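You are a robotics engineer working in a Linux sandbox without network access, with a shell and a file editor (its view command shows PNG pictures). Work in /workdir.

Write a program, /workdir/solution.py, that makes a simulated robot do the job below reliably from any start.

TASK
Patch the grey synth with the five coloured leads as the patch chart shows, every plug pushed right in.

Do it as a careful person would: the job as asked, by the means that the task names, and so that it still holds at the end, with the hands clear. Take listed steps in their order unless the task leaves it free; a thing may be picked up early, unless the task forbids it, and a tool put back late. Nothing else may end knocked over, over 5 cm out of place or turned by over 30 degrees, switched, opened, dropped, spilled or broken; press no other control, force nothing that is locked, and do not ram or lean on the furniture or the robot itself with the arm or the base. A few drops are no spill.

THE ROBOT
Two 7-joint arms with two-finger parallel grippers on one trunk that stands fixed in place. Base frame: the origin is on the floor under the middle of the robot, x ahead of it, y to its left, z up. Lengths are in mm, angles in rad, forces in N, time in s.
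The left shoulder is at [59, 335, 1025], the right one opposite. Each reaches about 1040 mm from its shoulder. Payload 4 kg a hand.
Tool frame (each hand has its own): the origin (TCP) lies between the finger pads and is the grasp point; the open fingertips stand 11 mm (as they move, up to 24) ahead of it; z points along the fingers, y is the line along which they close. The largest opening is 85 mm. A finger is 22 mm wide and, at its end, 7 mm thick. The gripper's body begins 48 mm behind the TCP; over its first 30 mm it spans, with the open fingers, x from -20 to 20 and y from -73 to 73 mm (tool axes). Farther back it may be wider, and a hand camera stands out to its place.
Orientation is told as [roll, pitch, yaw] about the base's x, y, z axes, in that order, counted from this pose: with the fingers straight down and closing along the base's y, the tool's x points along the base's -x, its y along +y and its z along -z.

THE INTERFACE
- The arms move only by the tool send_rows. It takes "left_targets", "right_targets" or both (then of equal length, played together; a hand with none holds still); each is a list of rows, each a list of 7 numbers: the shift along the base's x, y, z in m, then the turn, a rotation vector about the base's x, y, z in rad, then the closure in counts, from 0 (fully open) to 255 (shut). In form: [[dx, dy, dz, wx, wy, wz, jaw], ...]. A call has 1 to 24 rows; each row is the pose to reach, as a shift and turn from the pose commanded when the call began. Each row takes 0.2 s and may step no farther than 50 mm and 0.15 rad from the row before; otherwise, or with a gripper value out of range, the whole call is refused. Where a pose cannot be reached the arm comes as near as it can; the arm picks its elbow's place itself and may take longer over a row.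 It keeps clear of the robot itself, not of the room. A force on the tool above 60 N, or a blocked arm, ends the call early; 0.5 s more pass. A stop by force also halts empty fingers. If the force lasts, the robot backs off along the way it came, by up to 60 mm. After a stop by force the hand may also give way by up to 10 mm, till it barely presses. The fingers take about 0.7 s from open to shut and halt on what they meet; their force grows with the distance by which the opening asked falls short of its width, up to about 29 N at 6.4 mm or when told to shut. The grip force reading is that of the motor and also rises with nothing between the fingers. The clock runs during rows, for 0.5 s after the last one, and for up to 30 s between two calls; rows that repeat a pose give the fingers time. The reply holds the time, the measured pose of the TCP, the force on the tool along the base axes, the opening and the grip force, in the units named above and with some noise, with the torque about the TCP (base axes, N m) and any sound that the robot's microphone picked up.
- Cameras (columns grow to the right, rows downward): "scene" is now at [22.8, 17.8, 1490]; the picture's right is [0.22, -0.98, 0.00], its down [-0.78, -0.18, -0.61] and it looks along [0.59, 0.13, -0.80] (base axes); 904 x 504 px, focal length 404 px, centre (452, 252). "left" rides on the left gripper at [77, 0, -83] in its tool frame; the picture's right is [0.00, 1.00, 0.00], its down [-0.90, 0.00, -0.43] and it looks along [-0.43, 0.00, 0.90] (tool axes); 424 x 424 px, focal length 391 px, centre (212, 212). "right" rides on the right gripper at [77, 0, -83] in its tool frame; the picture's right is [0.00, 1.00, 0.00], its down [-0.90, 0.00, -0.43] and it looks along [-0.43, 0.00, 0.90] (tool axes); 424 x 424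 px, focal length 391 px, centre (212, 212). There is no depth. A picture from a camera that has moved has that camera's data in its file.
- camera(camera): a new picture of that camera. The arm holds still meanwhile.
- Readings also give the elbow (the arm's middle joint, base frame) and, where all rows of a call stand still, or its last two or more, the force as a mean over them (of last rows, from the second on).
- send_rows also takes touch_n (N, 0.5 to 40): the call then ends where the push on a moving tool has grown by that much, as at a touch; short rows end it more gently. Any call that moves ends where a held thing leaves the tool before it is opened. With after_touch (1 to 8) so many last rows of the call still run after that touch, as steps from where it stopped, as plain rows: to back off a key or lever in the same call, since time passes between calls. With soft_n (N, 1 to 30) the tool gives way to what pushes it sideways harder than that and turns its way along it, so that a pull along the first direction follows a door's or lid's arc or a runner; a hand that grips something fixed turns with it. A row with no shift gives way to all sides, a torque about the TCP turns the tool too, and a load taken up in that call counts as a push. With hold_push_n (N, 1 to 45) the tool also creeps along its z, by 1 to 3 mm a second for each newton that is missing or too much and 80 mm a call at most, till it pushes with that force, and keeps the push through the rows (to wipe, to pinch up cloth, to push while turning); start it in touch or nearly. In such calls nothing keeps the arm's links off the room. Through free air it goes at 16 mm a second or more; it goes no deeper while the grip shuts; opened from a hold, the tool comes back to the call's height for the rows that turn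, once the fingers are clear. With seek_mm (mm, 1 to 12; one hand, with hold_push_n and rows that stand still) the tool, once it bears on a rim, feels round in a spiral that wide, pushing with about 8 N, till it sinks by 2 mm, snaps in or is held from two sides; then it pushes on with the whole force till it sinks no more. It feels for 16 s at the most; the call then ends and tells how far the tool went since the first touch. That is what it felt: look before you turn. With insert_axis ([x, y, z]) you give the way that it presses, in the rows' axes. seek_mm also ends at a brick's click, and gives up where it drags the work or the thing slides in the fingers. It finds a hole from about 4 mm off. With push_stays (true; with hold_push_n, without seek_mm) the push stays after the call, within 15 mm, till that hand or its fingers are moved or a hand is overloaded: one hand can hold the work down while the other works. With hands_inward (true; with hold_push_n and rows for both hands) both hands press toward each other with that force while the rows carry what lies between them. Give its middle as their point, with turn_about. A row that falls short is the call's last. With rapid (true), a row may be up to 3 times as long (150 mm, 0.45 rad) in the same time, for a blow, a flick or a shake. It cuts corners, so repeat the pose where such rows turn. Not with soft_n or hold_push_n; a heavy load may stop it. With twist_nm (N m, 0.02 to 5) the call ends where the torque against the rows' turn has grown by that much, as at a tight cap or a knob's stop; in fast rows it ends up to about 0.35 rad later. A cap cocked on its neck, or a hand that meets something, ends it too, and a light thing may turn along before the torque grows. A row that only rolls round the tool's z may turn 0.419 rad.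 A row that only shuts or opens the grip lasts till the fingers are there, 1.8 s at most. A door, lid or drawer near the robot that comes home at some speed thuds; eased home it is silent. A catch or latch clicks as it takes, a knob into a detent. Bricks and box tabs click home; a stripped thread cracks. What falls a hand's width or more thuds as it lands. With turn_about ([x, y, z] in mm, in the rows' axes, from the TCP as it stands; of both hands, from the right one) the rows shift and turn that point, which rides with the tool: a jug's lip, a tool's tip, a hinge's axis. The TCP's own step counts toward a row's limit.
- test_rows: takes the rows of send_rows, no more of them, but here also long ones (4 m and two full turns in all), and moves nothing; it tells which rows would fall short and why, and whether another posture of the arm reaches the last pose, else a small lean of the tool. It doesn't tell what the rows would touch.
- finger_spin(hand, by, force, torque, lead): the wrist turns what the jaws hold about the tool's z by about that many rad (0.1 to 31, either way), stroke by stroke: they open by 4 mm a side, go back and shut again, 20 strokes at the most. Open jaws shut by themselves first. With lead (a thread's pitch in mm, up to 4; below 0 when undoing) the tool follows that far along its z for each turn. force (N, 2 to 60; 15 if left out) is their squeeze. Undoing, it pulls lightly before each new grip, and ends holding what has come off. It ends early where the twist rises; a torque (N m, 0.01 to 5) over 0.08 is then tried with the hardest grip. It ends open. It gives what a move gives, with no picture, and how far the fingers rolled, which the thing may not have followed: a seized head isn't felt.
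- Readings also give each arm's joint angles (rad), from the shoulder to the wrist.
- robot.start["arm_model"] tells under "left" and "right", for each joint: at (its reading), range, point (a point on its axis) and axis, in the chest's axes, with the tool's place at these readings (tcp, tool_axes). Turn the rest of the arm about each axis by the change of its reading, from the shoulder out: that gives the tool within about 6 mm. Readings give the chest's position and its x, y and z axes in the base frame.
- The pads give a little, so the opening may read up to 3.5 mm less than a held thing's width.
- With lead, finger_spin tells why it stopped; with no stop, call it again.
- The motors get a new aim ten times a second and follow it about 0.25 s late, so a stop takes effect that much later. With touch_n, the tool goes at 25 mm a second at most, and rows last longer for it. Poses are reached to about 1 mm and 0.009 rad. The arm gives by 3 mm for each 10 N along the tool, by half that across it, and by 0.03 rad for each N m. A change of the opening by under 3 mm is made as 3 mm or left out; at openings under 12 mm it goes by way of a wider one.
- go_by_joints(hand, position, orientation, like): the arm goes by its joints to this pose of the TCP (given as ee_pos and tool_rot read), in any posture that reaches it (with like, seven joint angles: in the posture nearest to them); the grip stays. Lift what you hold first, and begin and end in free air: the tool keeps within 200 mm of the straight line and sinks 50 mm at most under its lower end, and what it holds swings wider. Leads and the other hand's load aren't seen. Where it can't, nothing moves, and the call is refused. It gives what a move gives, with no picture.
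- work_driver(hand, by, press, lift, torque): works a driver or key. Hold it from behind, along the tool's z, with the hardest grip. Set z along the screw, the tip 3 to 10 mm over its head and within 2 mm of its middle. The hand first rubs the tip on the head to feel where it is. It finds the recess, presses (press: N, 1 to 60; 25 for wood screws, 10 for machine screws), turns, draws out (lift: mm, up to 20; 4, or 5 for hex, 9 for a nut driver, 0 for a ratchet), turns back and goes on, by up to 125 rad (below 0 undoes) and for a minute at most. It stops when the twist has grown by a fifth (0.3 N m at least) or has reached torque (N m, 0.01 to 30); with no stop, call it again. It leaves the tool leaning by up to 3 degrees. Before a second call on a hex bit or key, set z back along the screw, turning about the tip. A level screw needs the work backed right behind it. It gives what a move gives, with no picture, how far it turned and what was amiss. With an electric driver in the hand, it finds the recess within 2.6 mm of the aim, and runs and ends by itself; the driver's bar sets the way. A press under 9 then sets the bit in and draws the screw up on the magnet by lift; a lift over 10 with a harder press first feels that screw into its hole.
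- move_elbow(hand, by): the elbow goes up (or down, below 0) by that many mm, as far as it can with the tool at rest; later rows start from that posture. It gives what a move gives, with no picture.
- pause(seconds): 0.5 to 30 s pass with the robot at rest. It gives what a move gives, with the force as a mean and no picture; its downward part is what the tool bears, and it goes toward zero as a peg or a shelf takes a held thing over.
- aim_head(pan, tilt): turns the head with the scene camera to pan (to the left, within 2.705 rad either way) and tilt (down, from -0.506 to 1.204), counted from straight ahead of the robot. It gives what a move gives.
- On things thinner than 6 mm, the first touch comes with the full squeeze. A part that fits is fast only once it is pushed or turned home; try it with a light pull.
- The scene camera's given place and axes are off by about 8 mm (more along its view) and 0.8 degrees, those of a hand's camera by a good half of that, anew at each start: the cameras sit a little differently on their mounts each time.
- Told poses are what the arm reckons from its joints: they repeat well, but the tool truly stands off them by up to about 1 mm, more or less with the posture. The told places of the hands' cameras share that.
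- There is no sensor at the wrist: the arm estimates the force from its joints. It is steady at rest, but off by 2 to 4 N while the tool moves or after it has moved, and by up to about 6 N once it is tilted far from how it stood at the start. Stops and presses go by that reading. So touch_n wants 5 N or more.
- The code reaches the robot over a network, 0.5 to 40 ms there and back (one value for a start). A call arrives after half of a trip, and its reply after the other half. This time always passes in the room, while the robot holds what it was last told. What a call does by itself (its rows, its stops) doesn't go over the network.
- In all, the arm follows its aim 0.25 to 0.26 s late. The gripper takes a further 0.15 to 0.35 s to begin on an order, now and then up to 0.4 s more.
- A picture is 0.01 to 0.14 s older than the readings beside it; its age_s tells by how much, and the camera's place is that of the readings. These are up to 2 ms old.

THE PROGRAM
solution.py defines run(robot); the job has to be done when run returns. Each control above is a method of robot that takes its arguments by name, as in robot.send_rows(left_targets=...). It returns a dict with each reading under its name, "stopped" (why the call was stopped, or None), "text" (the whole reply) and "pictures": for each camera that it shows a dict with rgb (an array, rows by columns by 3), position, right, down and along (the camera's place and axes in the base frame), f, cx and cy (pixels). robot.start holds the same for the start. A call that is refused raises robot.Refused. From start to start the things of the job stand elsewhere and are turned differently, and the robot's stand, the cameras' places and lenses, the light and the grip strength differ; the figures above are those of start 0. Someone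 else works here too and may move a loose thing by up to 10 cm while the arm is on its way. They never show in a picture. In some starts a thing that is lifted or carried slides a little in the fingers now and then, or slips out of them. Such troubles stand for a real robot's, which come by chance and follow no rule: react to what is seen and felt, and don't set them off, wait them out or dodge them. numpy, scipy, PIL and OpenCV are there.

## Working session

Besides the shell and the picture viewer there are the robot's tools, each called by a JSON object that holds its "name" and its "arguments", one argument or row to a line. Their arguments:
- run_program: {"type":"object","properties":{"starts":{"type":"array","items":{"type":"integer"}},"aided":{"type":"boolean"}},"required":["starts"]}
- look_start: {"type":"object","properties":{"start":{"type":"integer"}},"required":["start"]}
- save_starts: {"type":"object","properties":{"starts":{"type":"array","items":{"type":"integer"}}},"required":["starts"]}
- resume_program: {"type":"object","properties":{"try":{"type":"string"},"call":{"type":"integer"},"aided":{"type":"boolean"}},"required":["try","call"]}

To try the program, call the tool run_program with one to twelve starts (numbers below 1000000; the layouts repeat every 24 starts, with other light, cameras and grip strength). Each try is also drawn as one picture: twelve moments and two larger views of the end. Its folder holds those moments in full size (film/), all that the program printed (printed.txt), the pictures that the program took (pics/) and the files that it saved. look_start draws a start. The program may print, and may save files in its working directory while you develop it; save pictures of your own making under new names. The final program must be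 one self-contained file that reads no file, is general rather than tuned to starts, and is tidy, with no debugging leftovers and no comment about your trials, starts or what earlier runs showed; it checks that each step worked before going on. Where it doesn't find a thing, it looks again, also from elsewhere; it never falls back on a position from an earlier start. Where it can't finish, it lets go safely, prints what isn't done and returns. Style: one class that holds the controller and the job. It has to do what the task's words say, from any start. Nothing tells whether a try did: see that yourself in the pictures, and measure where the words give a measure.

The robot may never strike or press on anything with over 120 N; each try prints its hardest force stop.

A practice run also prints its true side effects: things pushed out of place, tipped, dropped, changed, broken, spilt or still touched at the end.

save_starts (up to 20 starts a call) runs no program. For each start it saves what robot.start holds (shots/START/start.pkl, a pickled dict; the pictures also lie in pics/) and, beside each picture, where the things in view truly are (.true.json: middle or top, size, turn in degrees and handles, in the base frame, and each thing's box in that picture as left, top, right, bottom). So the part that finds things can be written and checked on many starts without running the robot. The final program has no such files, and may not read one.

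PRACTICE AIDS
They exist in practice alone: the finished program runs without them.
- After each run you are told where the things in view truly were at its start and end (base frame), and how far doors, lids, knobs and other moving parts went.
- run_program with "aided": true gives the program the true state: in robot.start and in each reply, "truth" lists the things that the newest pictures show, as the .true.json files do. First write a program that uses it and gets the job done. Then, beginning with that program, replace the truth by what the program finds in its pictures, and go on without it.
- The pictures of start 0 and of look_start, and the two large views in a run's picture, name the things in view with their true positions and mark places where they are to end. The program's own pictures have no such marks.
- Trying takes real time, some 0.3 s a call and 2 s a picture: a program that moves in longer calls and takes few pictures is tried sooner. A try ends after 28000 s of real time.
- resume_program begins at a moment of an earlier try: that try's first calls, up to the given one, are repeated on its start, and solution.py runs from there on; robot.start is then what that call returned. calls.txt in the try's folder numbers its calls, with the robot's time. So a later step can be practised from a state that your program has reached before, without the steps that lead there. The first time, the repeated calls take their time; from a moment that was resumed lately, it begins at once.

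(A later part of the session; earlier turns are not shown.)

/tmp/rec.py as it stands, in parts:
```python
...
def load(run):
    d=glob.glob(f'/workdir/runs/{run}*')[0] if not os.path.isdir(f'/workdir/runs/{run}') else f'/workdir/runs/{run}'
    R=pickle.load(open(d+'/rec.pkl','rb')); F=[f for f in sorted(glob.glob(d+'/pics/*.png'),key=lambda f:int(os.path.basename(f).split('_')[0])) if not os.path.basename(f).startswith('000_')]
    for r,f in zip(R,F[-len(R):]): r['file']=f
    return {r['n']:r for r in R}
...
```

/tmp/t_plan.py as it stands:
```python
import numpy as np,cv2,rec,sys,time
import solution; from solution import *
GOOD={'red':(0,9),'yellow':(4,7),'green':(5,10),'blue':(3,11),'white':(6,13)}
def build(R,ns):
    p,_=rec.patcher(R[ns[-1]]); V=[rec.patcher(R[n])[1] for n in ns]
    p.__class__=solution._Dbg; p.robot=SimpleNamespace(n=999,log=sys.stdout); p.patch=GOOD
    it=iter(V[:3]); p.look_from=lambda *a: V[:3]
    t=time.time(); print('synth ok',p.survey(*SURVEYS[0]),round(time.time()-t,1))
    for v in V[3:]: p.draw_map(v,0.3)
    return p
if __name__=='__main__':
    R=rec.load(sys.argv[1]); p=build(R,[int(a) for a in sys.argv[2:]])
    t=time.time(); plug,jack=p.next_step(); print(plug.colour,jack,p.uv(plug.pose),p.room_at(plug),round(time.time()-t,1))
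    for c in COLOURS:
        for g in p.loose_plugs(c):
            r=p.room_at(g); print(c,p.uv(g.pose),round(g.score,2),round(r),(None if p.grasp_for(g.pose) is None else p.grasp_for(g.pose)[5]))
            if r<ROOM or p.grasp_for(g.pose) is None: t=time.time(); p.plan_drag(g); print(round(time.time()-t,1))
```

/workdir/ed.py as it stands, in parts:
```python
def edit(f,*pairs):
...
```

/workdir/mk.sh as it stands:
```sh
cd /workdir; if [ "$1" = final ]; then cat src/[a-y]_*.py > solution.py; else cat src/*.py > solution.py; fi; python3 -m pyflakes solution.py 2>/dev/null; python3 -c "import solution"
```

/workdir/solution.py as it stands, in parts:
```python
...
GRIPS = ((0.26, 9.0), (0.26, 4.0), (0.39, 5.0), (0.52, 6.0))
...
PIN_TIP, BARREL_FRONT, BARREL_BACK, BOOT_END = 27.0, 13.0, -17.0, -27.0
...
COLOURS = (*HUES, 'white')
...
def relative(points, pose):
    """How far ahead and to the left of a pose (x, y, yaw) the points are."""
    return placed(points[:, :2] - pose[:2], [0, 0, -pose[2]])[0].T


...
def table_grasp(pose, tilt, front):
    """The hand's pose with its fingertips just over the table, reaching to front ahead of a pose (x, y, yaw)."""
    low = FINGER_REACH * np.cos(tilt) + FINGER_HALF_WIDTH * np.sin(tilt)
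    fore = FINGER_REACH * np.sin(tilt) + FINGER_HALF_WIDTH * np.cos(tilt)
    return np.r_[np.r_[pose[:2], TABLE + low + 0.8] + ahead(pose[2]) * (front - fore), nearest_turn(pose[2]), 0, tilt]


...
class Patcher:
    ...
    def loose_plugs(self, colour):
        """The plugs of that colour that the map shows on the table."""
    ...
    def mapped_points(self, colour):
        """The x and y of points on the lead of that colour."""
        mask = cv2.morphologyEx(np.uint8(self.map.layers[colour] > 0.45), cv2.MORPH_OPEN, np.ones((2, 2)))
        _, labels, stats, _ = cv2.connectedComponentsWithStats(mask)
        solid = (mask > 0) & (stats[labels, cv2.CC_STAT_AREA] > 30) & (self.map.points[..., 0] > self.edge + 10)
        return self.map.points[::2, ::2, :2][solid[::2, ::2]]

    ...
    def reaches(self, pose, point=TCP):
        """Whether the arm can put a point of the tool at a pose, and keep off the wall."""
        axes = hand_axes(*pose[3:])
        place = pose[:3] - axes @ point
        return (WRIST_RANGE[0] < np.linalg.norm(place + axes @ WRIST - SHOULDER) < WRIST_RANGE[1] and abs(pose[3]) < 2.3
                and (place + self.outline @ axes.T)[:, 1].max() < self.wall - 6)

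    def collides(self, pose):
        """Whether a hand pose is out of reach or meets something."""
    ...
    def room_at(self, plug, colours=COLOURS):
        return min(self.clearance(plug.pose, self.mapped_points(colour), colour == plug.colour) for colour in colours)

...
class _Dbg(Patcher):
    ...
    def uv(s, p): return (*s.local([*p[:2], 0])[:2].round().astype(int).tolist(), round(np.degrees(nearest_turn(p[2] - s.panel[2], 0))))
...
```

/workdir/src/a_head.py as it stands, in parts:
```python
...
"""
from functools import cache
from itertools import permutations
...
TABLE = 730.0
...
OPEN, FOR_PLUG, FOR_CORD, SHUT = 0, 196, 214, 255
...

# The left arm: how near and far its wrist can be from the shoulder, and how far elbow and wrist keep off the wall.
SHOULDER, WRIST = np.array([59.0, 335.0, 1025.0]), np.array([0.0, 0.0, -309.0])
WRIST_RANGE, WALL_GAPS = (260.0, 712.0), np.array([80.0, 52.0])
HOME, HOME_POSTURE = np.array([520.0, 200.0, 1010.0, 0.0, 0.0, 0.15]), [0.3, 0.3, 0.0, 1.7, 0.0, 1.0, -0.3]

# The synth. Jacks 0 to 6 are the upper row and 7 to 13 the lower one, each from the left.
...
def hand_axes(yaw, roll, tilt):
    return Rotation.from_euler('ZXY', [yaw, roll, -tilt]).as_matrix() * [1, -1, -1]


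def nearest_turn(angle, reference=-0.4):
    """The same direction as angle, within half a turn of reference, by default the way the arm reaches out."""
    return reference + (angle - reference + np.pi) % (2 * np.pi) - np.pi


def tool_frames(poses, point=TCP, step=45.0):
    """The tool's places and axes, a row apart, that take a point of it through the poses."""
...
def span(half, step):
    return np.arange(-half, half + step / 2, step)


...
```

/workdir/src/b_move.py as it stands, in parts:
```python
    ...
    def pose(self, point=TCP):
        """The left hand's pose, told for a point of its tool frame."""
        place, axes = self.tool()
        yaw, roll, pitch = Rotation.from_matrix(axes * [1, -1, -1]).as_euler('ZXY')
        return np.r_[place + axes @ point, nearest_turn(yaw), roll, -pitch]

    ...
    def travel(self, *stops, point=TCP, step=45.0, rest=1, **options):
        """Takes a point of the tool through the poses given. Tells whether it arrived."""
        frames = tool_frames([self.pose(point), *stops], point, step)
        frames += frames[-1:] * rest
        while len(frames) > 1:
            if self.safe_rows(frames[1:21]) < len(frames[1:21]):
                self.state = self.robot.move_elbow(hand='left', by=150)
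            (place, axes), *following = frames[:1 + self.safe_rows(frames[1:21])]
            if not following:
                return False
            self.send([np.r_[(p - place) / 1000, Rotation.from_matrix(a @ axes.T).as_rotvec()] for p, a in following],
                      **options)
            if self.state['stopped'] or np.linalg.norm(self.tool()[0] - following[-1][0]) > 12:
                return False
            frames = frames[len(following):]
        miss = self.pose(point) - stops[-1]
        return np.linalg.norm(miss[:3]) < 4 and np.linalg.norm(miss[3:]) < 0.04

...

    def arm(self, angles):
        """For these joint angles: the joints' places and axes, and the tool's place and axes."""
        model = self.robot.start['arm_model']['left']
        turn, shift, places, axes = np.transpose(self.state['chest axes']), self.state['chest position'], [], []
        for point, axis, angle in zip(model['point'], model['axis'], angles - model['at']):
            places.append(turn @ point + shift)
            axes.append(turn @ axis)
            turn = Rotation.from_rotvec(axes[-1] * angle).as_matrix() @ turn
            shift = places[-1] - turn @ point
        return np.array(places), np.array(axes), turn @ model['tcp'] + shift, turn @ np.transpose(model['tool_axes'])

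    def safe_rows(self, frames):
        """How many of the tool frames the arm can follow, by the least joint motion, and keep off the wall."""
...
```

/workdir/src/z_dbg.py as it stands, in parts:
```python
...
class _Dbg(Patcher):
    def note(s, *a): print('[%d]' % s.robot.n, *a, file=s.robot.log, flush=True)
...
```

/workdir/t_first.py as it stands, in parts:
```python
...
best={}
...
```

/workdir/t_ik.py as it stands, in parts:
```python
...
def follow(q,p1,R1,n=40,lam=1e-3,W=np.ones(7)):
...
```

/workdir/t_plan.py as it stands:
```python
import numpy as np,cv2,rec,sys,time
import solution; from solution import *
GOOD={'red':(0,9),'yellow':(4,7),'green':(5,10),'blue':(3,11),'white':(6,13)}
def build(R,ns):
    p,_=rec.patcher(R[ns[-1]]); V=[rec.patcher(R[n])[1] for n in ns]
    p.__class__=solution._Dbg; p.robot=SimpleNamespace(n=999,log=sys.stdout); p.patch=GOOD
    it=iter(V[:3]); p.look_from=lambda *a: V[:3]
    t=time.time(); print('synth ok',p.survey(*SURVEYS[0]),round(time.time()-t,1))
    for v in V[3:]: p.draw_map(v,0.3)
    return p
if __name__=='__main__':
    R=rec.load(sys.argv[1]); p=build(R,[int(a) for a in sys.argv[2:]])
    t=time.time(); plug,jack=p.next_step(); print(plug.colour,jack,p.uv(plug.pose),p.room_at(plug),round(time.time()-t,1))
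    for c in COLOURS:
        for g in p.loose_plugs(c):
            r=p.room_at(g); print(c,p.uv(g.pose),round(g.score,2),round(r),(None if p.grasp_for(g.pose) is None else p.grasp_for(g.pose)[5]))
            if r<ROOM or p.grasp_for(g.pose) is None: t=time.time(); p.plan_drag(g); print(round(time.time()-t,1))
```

```bash
cd /workdir && cat rec.py | head -30; python3 rec.py 018_start8 3 1.3 269 289 390 505 542 363; ls runs/018_start8/pics | head -80 | tr '\n' ' '
```

```text
import pickle,glob,cv2,numpy as np,sys,os
from types import SimpleNamespace
def load(run):
    d=glob.glob(f'/workdir/runs/{run}*')[0] if not os.path.isdir(f'/workdir/runs/{run}') else f'/workdir/runs/{run}'
    R=pickle.load(open(d+'/rec.pkl','rb')); F=[f for f in sorted(glob.glob(d+'/pics/*.png'),key=lambda f:int(os.path.basename(f).split('_')[0])) if not os.path.basename(f).startswith('000_')]
    for r,f in zip(R,F[-len(R):]): r['file']=f
    return {r['n']:r for r in R}
def patcher(r):
    import solution
    pic=dict(r['pic'],rgb=cv2.imread(r['file'])[...,::-1])
    p=solution.Patcher(SimpleNamespace(start=r['state'],camera=lambda camera:{'pictures':{camera:pic}}))
    p.panel,p.mount,p.filled=r['panel'],r['mount'],dict(r['filled'])
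    p.wall,p.edge=r.get('wall') or 480,r.get('edge') or 395
    return p,p.look(r['cam'])
if __name__=='__main__':
    R=load(sys.argv[1])
    if len(sys.argv)==2: print(list(R)); sys.exit()
    cols,sc=int(sys.argv[2]),float(sys.argv[3]); ims=[]
    for n in map(int,sys.argv[4:]):
        n=max(k for k in R if k<=n); im=cv2.resize(cv2.imread(R[n]['file']),None,fx=sc,fy=sc,interpolation=cv2.INTER_AREA if sc<1 else cv2.INTER_CUBIC)
        im=np.clip(im*1.25,0,255).astype(np.uint8)
        cv2.putText(im,str(n),(4,14),0,0.5,(0,255,255),1); ims.append(im)
    H=max(i.shape[0] for i in ims); W=max(i.shape[1] for i in ims); m=np.zeros(((len(ims)+cols-1)//cols*H,cols*W,3),np.uint8)
    for k,i in enumerate(ims): m[k//cols*H:k//cols*H+i.shape[0],k%cols*W:k%cols*W+i.shape[1]]=i
    cv2.imwrite('/workdir/v/a.png',m)
000_left.json 000_left.png 000_right.json 000_right.png 000_scene.json 000_scene.png 008_scene.json 008_scene.png 010_left.json 010_left.png 013_left.json 013_left.png 015_left.json 015_left.png 017_left.json 017_left.png 020_left.json 020_left.png 022_left.json 022_left.png 025_left.json 025_left.png 027_left.json 027_left.png 029_left.json 029_left.png 032_left.json 032_left.png 051_left.json 051_left.png 068_left.json 068_left.png 071_left.json 071_left.png 073_left.json 073_left.png 076_left.json 076_left.png 089_left.json 089_left.png 1017_left.json 1017_left.png 1019_left.json 1019_left.png 1021_left.json 1021_left.png 1023_left.json 1023_left.png 1041_left.json 1041_left.png 1046_left.json 1046_left.png 1051_left.json 1051_left.png 1053_left.json 1053_left.png 1059_left.json 1059_left.png 1061_left.json 1061_left.png 1063_left.json 1063_left.png 1065_left.json 1065_left.png 1070_left.json 1070_left.png 1076_left.json 1076_left.png 1079_left.json 1079_left.png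 107_left.json 107_left.png 1081_left.json 1081_left.png 1087_left.json 1087_left.png 1092_left.json 1092_left.png 1095_left.json 1095_left.png 
```

View /workdir/v/a.png

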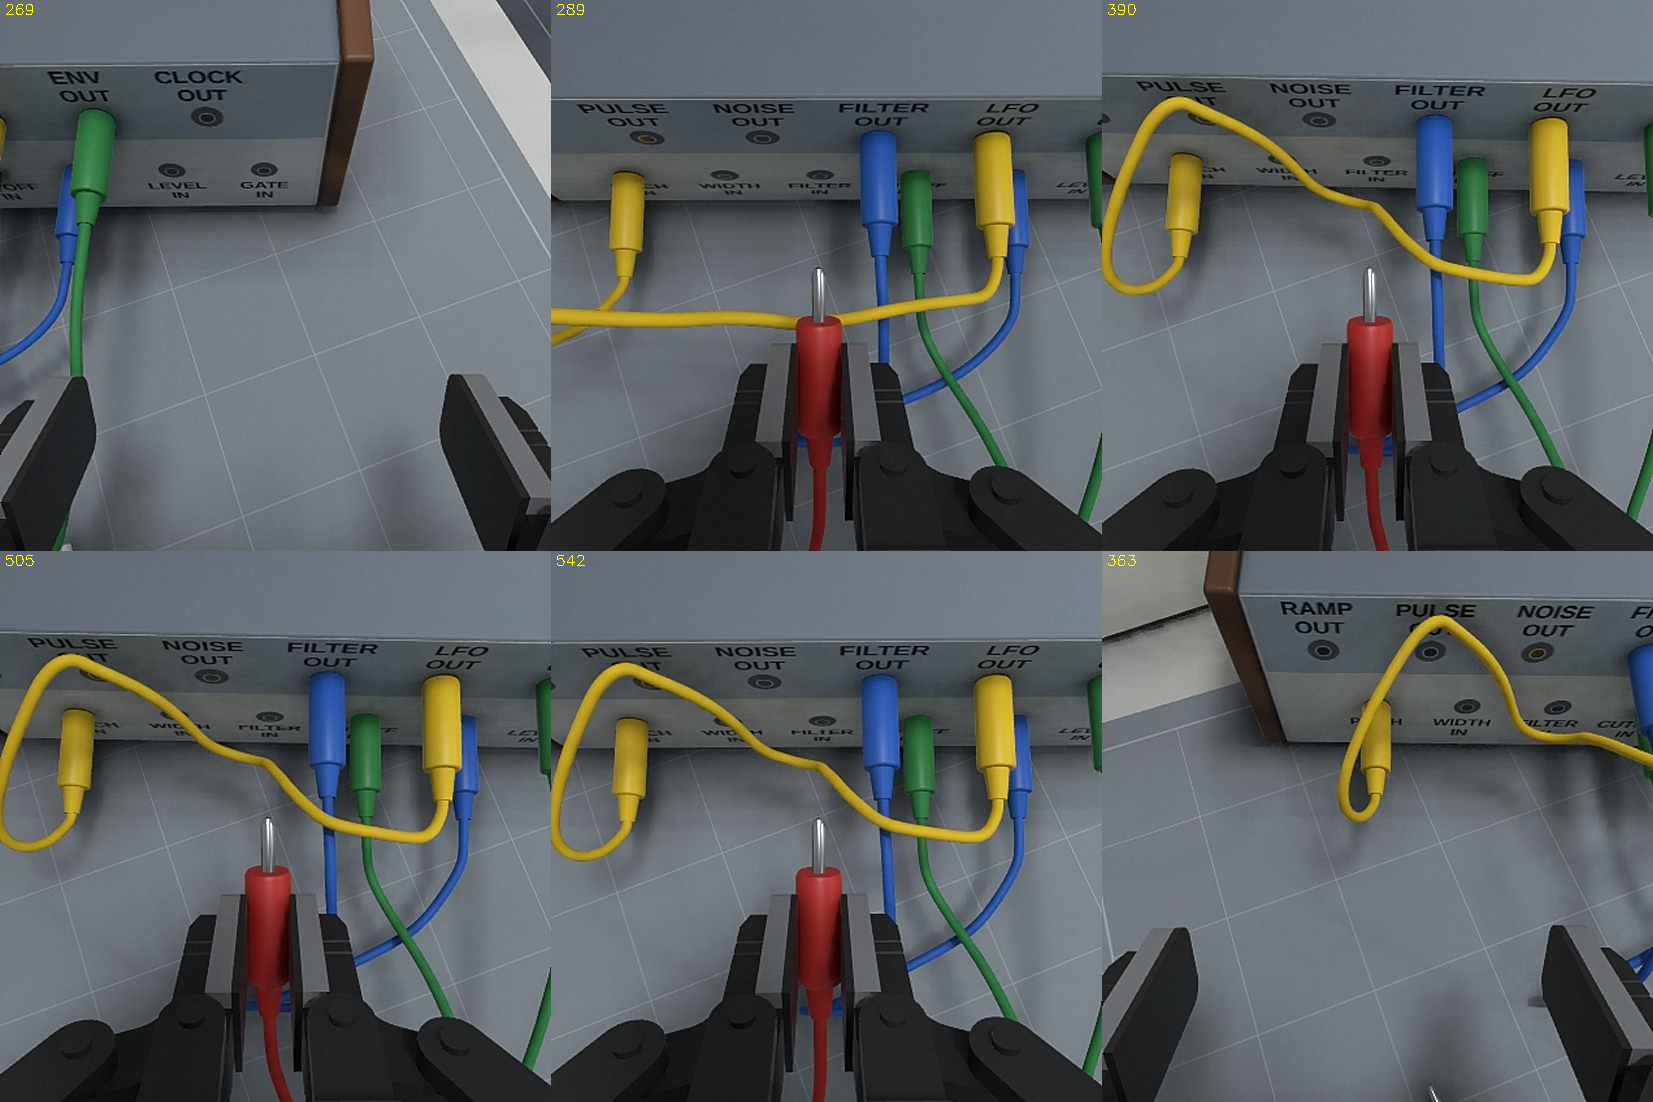

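```bash
cd /workdir && for s in 2 12 16; do echo "## $s"; grep -E "==|loose" runs/018_start$s/log.txt | head -24 | cut -c1-200 | grep -A3 "== white" | head -8; done; cat maps2.py; ls runs/018_start2/map* runs/018_start12/map* | tr '\n' ' ' | sed 's/runs.018_//g'
```

```text
## 2
[24] == white 13 (-64, 109, -30) room 37 landing [-11. 135. 360.]
[59] loose R(-190, 91, -26) R(-152, 110, -25) Y(21, 137, -37) Y(-13, 112, -37) G(-207, -68, -10) G(-248, -76, -10) B(99, 132, -3) B(141, 134, -5) W(-14, 213, 105)
[59] == white lay [13]
[91] loose R(-151, 109, -26) R(-189, 91, -26) Y(22, 137, -37) Y(-12, 112, -36) B(99, 131, -3) B(141, 133, -3) W(-113, 144, 29) W(102, 199, -59)
[91] == green lay []
[116] loose R(-197, 99, -22) Y(-12, 113, -37) Y(21, 138, -36) G(-211, 90, -79) G(-285, 39, -68) W(302, -91, 72)
## 12
[90] == white 13 (-44, 63, -1) room 38 landing [-71. 105. 360.]
[120] loose R(-155, 116, 4) R(-113, 113, 4) Y(61, 62, -4) Y(19, 60, -4) G(-205, 17, 10) G(-247, 25, 10) B(96, 204, 68) B(117, 212, -115) W(-45, 186, 93)
[120] == white lay [13]
[153] loose R(-155, 117, 4) R(-113, 113, 4) Y(19, 60, 1) Y(61, 63, -1) G(-205, 17, 11) G(-247, 25, 11) B(96, 205, 68) W(100, 149, 69)
[153] == green 5 (-205, 17, 11) room 37 landing [-68. 105. 360.]
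[179] loose R(-155, 117, 4) R(-113, 113, 4) Y(19, 60, 0) Y(61, 63, -2) G(-329, 62, 52) G(-206, 16, 9) B(96, 205, 68) W(100, 149, 70)
--
[205] == white 13 (100, 149, 69) room 25 landing [-70. 105. 360.]
## 16
[25] == white 13 (48, 82, -5) room 38 landing [-70. 105. 360.]
[59] loose R(-67, 76, -30) R(-103, 54, -31) Y(201, -13, 30) Y(237, -35, 31) G(-230, -64, -21) G(-190, -49, -21) B(255, 62, 32) B(219, 85, 32) W(-61, 180, 99)
[59] == white 6 (-61, 180, 99) room 45 landing None
[86] loose R(-67, 76, -30) R(-103, 54, -31) Y(201, -13, 30) Y(237, -35, 31) G(-230, -63, -21) G(-191, -49, -21) B(219, 85, 32) B(255, 62, 31)
[86] == green 10 (-230, -63, -21) room 35 landing [203. 105. 360.]
[102] loose R(-67, 76, -30) R(-103, 54, -31) Y(201, -14, 30) Y(237, -35, 30) G(-191, -49, -21) G(-230, -64, -21) B(219, 84, 32) B(255, 62, 32)
import cv2,numpy as np,sys,glob,re
rows=[]
for run in sys.argv[1:]:
    fs=sorted(glob.glob(f'runs/{run}/map*.png'),key=lambda f:int(re.findall(r'map(\d+)',f)[0]))
    log=open(f'runs/{run}/log.txt').read()
    for f in fs:
        n=int(re.findall(r'map(\d+)',f)[0])
        im=cv2.resize(cv2.imread(f)[170:560,120:780],None,fx=0.45,fy=0.45,interpolation=cv2.INTER_AREA)
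        m=re.search(rf'\[{n}\] == (\w+ \w+)',log)
        cv2.putText(im,f'{run[9:]}:{n} {m[1] if m else ""}',(3,12),0,0.4,(255,255,0),1); im[-1]=im[:,-1]=128; rows.append(im)
rows+= [rows[0]*0]*(-len(rows)%5)
cv2.imwrite('v/a.png',np.vstack([np.hstack(rows[i:i+5]) for i in range(0,len(rows),5)]))
start12/map024.png start12/map058.png start12/map090.png start12/map120.png start12/map153.png start12/map179.png start12/map205.png start12/map239.png start12/map269.png start12/map292.png start12/map303.png start12/map314.png start12/map325.png start12/map336.png start12/map347.png start12/map358.png start12/map371.png start12/map377.png start12/map404.png start12/map410.png start12/map417.png start12/map423.png start12/map445.png start12/map463.png start12/map470.png start12/map477.png start12/map500.png start12/map515.png start12/map533.png start12/map557.png start12/map570.png start12/map578.png start12/map589.png start12/map600.png start12/map611.png start12/map624.png start12/map632.png start12/map643.png start12/map654.png start12/map666.png start12/map677.png start12/map689.png start12/map700.png start12/map711.png start12/map722.png start2/map024.png start2/map059.png start2/map091.png start2/map116.png start2/map133.png start2/map167.png start2/map198.png start2/map225.png start2/map241.png start2/map254.png start2/map275.png start2/map304.png start2/map325.png start2/map339.png start2/map345.png start2/map363.png start2/map369.png start2/map393.png start2/map399.png start2/map405.png start2/map414.png start2/map420.png start2/map426.png start2/map432.png start2/map441.png start2/map447.png start2/map453.png start2/map459.png start2/map468.png start2/map474.png start2/map480.png start2/map486.png start2/map495.png start2/map501.png start2/map507.png start2/map513.png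 start2/map522.png start2/map531.png start2/map537.png start2/map543.png start2/map552.png start2/map558.png start2/map564.png start2/map570.png 
```

```bash
cd /workdir && python3 - <<'E'
import cv2,numpy as np
a=cv2.imread('runs/018_start2/map059.png')[170:560,120:780]; b=cv2.imread('runs/018_start12/map120.png')[170:560,120:780]
cv2.imwrite('v/a.png',np.hstack([a,b]))
E
```

```text
(no output)
```

View /workdir/v/a.png

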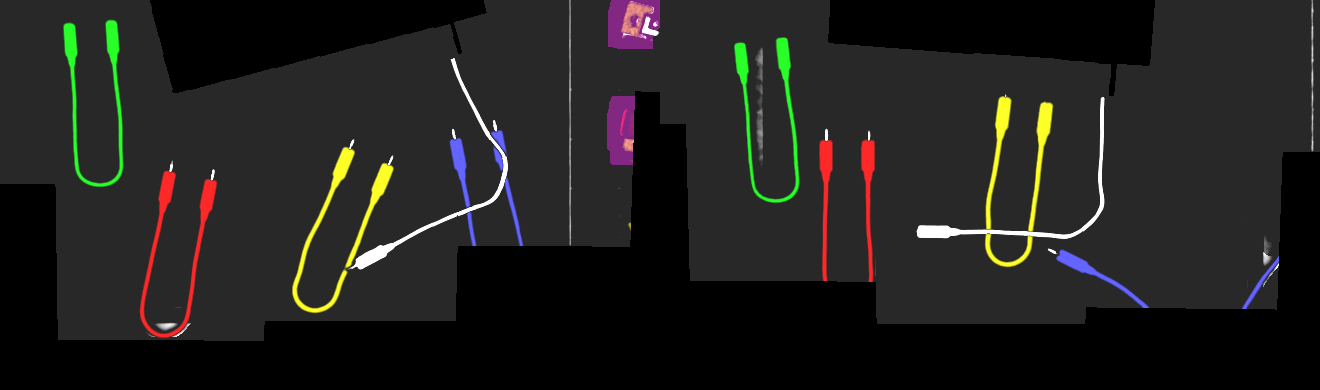

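```bash
cd /workdir && sh mk.sh && cat > t_ready.py <<'E'
import sys,rec,numpy as np,solution
from solution import *
from t_plan import build
R=rec.load(sys.argv[1]); n=int(sys.argv[2]); ns=[k for k in R if k<=n][-3:]
p=build(R,ns)
for c in sys.argv[3:]:
    for g in p.loose_plugs(c):
        print(c,p.uv(g.pose),g.pose,'score',round(g.score,2),'room',[round(p.room_at(g,[o])) for o in COLOURS],[ (p.reaches(table_grasp(g.pose,*gr)),p.collides(table_grasp(g.pose,*gr))) for gr in GRIPS])
        a,s=relative(p.mapped_points(c),g.pose); d=np.hypot(a-np.clip(a,-10,15),s)
        it=(np.abs(s)<4)&(a>10)&(a<PIN_TIP+4)|(a<BARREL_FRONT+4)&(np.abs(s)<9.5+0.6*np.maximum(-20-a,0))
        print(np.c_[a,s][(d<20)&~it])
E
python3 t_ready.py 018_start12 120 white;python3 t_ready.py 018_start2 59 white
```

```text
synth ok True 0.4
white (-45, 186, 93) [479.75 303.5    1.56] score 1.0 room [47, 45, 100, 100, 100] [(True, False), (True, False), (True, False), (True, False)]
[]
synth ok True 0.3
white (-14, 213, 105) [483.75  21.     2.08] score 0.99 room [100, 6, 100, 95, 100] [(True, False), (True, False), (True, False), (True, False)]
[]
```

```bash
cd /workdir && ls runs/018_start0/film | tr '\n' ' '; python3 - <<'E'
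import rec,cv2,numpy as np
ims=[]
for s,n in ((0,999),(9,999),(22,999),(21,499)):
    R=rec.load('018_start%d'%s); ks=[k for k in R if k<=n][-3:]
    ims.append(np.hstack([cv2.resize(cv2.imread(R[k]['file']),None,fx=0.62,fy=0.62,interpolation=cv2.INTER_AREA) for k in ks]))
cv2.imwrite('v/a.png',np.clip(np.vstack([np.hstack(ims[:2]),np.hstack(ims[2:])])*1.2,0,255).astype(np.uint8))
E
```

```text
00_0s.png 01_25s.png 02_73s.png 03_100s.png 04_124s.png 05_163s.png 06_236s.png 07_294s.png 08_363s.png 09_448s.png 10_619s.png 11_702s.png 
```

View /workdir/v/a.png

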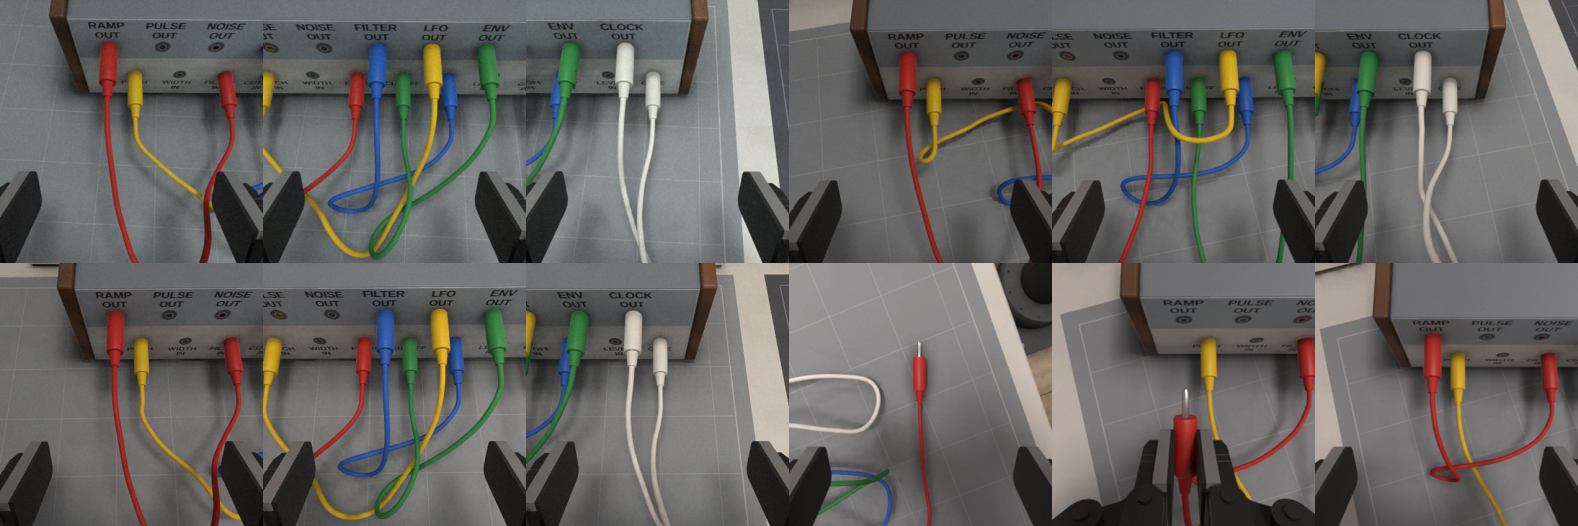

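```bash
cd /workdir && cp -r src src_018 && cat ed.py && cat e2.py | head -30 && cat mk.sh && PYTHONPATH=/workdir python3 - <<'E'
from ed import edit
s=open('src/b_move.py').read()
i=s.index('    def arm(self')
s=s[:i]+'''    def posture(self):
        return np.array([self.state['left_joint angles']], float)

    def arm(self, postures):
        """For each row of joint angles: the joints' places and axes, and the tool's place and axes."""
        model = self.robot.start['arm_model']['left']
        turn = np.tile(np.transpose(self.state['chest axes']), (len(postures), 1, 1))
        shift, joints, spins = self.state['chest position'], [], []
        for point, axis, angles in zip(model['point'], model['axis'], (postures - model['at']).T):
            joints.append(turn @ point + shift)
            spins.append(turn @ axis)
            turn = Rotation.from_rotvec(spins[-1] * angles[:, None]).as_matrix() @ turn
            shift = joints[-1] - turn @ point
        tool = turn @ np.transpose(model['tool_axes'])
        return np.stack(joints, 1), np.stack(spins, 1), turn @ model['tcp'] + shift, tool

    def foresee(self, postures, frames):
        """What becomes of each posture at each of the tool frames, which the arm follows by the least joint motion."""
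        course = []
        for place, axes in frames:
            for _ in range(2):
                joints, spins, tcp, tool = self.arm(postures)
                effects = np.concatenate([np.cross(spins, tcp[:, None] - joints) / 1000, spins], 2)
                miss = np.c_[(place - tcp) / 1000, Rotation.from_matrix(axes @ tool.transpose(0, 2, 1)).as_rotvec()]
                damped = effects.transpose(0, 2, 1) @ effects + 2e-4 * np.eye(6)
                postures = postures + (effects @ np.linalg.solve(damped, miss[..., None]))[..., 0]
            course.append(postures)
        return np.array(course)

    def margins(self, postures):
        """How far each posture keeps the elbow from the wall and the head, and the joints from their ends."""
        low, high = np.transpose(self.robot.start['arm_model']['left']['range'])
        x, y, _ = self.arm(postures.reshape(-1, 7))[0][:, 3].T.reshape(3, *postures.shape[:-1])
        return np.minimum.reduce([self.wall - ELBOW_RADIUS - y, np.hypot(x, y) - HEAD_ROOM,
                                  MM_A_RAD * np.minimum(postures - low, high - postures).min(-1)])

    def ease(self, postures, frames):
        """The least margin of each posture along the frames; also from a straight wrist, where it would flip."""
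        course = self.foresee(postures, frames)
        return np.minimum(self.margins(course), MM_A_RAD * np.abs(course[..., 5])).min(0)

    def best_posture(self, pose, frames):
        """The posture at a pose that the arm can go to by its joints and from which it follows the frames best."""
        guesses = HOME_POSTURE + np.outer(span(1.8, 0.15), [0.7, 0, 1, 0, -0.3, 0, 0])
        postures = self.foresee(guesses, tool_frames([HOME] * 3 + [pose] * 3))[-1]
        flipped = postures * [1, 1, 1, 1, 1, -1, 1] + np.pi * np.array([0, 0, 0, 0, 1, 0, 1])
        postures = nearest_turn(np.r_[postures, flipped], 0)
        swings = np.linspace(self.posture(), postures, 12)[1:]
        _, _, places, axes = self.arm(swings.reshape(-1, 7))
        hands = (places[:, None] + self.outline[::4] @ axes.transpose(0, 2, 1)).reshape(*swings.shape[:2], -1, 3)
        free = (hands[..., 1] < self.wall - 4) & (hands[..., 2] > min(TABLE + 115, pose[2] - 45))
        scores = np.minimum(self.ease(postures, tool_frames([pose]) + frames), AMPLE) - 4 * np.abs(postures[:, 4])
        scores[~free.all((0, 2)) | (self.margins(swings).min(0) < min(self.margins(self.posture())[0], 0))] = -np.inf
        return postures[scores.argmax()], scores.max()

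    def fly(self, pose, frames=()):
        """Takes the empty hand to a pose, if need be in a new posture that suits the frames to follow."""
        as_it_is = self.ease(self.posture(), tool_frames([self.pose(), pose]) + list(frames))[0]
        if as_it_is < AMPLE - 15:
            posture, score = self.best_posture(pose, list(frames))
            self.note('   posture', round(as_it_is), '->', round(max(score, -999)), posture)
            if score > as_it_is:
                turn = Rotation.from_matrix(hand_axes(*pose[3:]) * [-1, 1, -1]).as_euler('xyz')
                with suppress(self.robot.Refused):
                    self.state = self.robot.go_by_joints(hand='left', position=pose[:3].tolist(),
                                                         orientation=turn.tolist(), like=posture.tolist())
        return self.travel(pose, rest=2)

    def clear_the_stage(self):
        """Parks the right hand and takes the left one home, where its camera is on the far side."""
        shift = (np.array([380, -400, 1120]) - self.tool('right')[0]) / 1000
        count = 1 + int(np.linalg.norm(shift) / 0.045)
        self.state = self.robot.send_rows(
            right_targets=[[*map(float, shift * k / count), 0, 0, 0, OPEN] for k in range(1, count + 1)])
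        self.travel(np.r_[HOME[:3], self.pose()[3:]])
        turn = Rotation.from_matrix(hand_axes(*HOME[3:]) * [-1, 1, -1]).as_euler('xyz')
        self.state = self.robot.go_by_joints(hand='left', position=HOME[:3].tolist(), orientation=turn.tolist(),
                                             like=HOME_POSTURE.tolist())
'''
s=s.replace('''            if self.safe_rows(frames[1:21]) < len(frames[1:21]):
                self.state = self.robot.move_elbow(hand='left', by=150)
            (place, axes), *following = frames[:1 + self.safe_rows(frames[1:21])]
            if not following:
                return False
''','''            margins = self.margins(self.foresee(self.posture(), frames[:21]))[:, 0]
            (place, axes), *following = frames[:np.cumprod(margins > min(margins[0] - 2, 0)).sum()]
            if not following:
                return False
''')
open('src/b_move.py','w').write(s)
edit('a_head.py',('''# The left arm: how near and far its wrist can be from the shoulder, and how far elbow and wrist keep off the wall.
SHOULDER, WRIST = np.array([59.0, 335.0, 1025.0]), np.array([0.0, 0.0, -309.0])
WRIST_RANGE, WALL_GAPS = (260.0, 712.0), np.array([80.0, 52.0])
HOME, HOME_POSTURE = np.array([520.0, 200.0, 1010.0, 0.0, 0.0, 0.15]), [0.3, 0.3, 0.0, 1.7, 0.0, 1.0, -0.3]
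''','''# The left arm: how near and far its wrist can be from the shoulder, and the room that its elbow needs.
SHOULDER, WRIST = np.array([59.0, 335.0, 1025.0]), np.array([0.0, 0.0, -309.0])
WRIST_RANGE, ELBOW_RADIUS, HEAD_ROOM = (260.0, 712.0), 75.0, 170.0
AMPLE, MM_A_RAD = 65.0, 200.0     # a posture's margin that is enough, and what a joint's angle counts for in it
HOME, HOME_POSTURE = np.array([520.0, 200.0, 1010.0, 0.0, 0.0, 0.15]), np.array([0.3, 0.3, 0.0, 1.7, 0.0, 1.0, -0.3])
'''),('from functools import cache','from contextlib import suppress\nfrom functools import cache'))
E
cat t_first.py
```

```text
def edit(f,*pairs):
    s=open('/workdir/src/'+f).read()
    for a,b in pairs:
        if isinstance(a,tuple):
            i=s.index(a[0]); j=s.index(a[1],i) if a[1] else len(s); s=s[:i]+b+s[j:]
        else:
            assert s.count(a)==1,(f,a,s.count(a)); s=s.replace(a,b)
    open('/workdir/src/'+f,'w').write(s)


class _Exp(_Dbg):
    def show(s, tag):
        s.look('scene'); tip = s.pose(s.tip)
        s.note(tag, 'tip', s.local(tip[:3]).round(), round(np.degrees(tip[3]-s.panel[2])), [(s.local(t['centre']).round(), t['yaw'], t['tilt']) for t in s.robot.truth if t['name'] == s.col + ' plug'], s.force())
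    def route(s, start, jack):
        way = Patcher.route(s, start, jack)
        if s.side is None: return way
        u = JACKS[jack, 0]; side, dd, turn = s.side
        yaw = s.panel[2] + turn * side
        return [*way[:-1], np.r_[way[-2][:2], TABLE + 360, way[-2][3:]], np.r_[s.at([u + side * 200, dd, 360]), yaw, 0, start[5]], np.r_[s.at([u + side * 190, dd, 290]), yaw, 0, start[5]],
                np.r_[s.at([u + side * 90, (dd + 50) / 2, 210]), yaw, 0, start[5]], way[-1]]
    def carry(s, *stops, point=TCP):
        if s.side is None or len(stops) < 5: return Patcher.carry(s, *stops, point=point)
        s.tip = point
        for k, stop in enumerate(stops):
            if not Patcher.carry(s, stop, point=point): return False
            s.show(f'  stop{k}')
        return True
    def patch_all(s):
        s.side = None
        s.clear_the_stage(); s.patch = s.find_patch(s.find_panel())
        s.note('panel', s.panel)
        s.state = s.robot.aim_head(pan=0.1, tilt=0.8)
        v = int(round(s.robot.start['left_ee_pos'][1])) % 2
        T = 0.9 * v
        for col, jack, side in [('white', 13, (-1, 100, T)), ('white', 6, None), ('green', 10, (-1, 100, T)), ('green', 5, None), ('blue', 11, (1, 100, T)), ('blue', 3, None), ('red', 9, (-1, 100, T)), ('yellow', 7, (1, 130, T))]:
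            s.survey(*SURVEYS[0]); s.next_step(); s.col = col; s.side = side
            P = s.loose_plugs(col)
cd /workdir; if [ "$1" = final ]; then cat src/[a-y]_*.py > solution.py; else cat src/*.py > solution.py; fi; python3 -m pyflakes solution.py 2>/dev/null; python3 -c "import solution"
import glob,re,sys,time,rec,t_plan,io
from solution import *
best={}
for f in sorted(glob.glob('runs/01[2-9]*/rec.pkl')+glob.glob('runs/02*/rec.pkl')): best[int(re.findall(r'start(\d+)',f)[0])%24]=f.split('/')[1]
for s in sorted(best):
    if len(sys.argv)>1 and str(s) not in sys.argv[1:]: continue
    R=rec.load(best[s]); n=min(int(re.findall(r'map(\d+)',f)[0]) for f in glob.glob(f'runs/{best[s]}/map*.png')); ns=[k for k in R if k<=n][-3:]
    o=sys.stdout; sys.stdout=io.StringIO(); p=t_plan.build(R,ns); t=time.time(); c,j,path=p.next_step(); txt=sys.stdout.getvalue(); sys.stdout=o
    print(s,c,j,p.local(path[0][:3]).round(),re.findall(r'plan cost (\S+)',txt),round(time.time()-t,1),[(c[0],len(p.loose_plugs(c)),len(p.ready_plugs(c))) for c in COLOURS])
    for c in COLOURS:
        if not p.ready_plugs(c):
            t=time.time(); g=p.pinch_for(c); l=p.lane_for(c,0); print('    ',c,g is not None and p.uv(g[[0,1,3]]),[p.local(x[:3]).round() for x in l],round(time.time()-t,1))
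```

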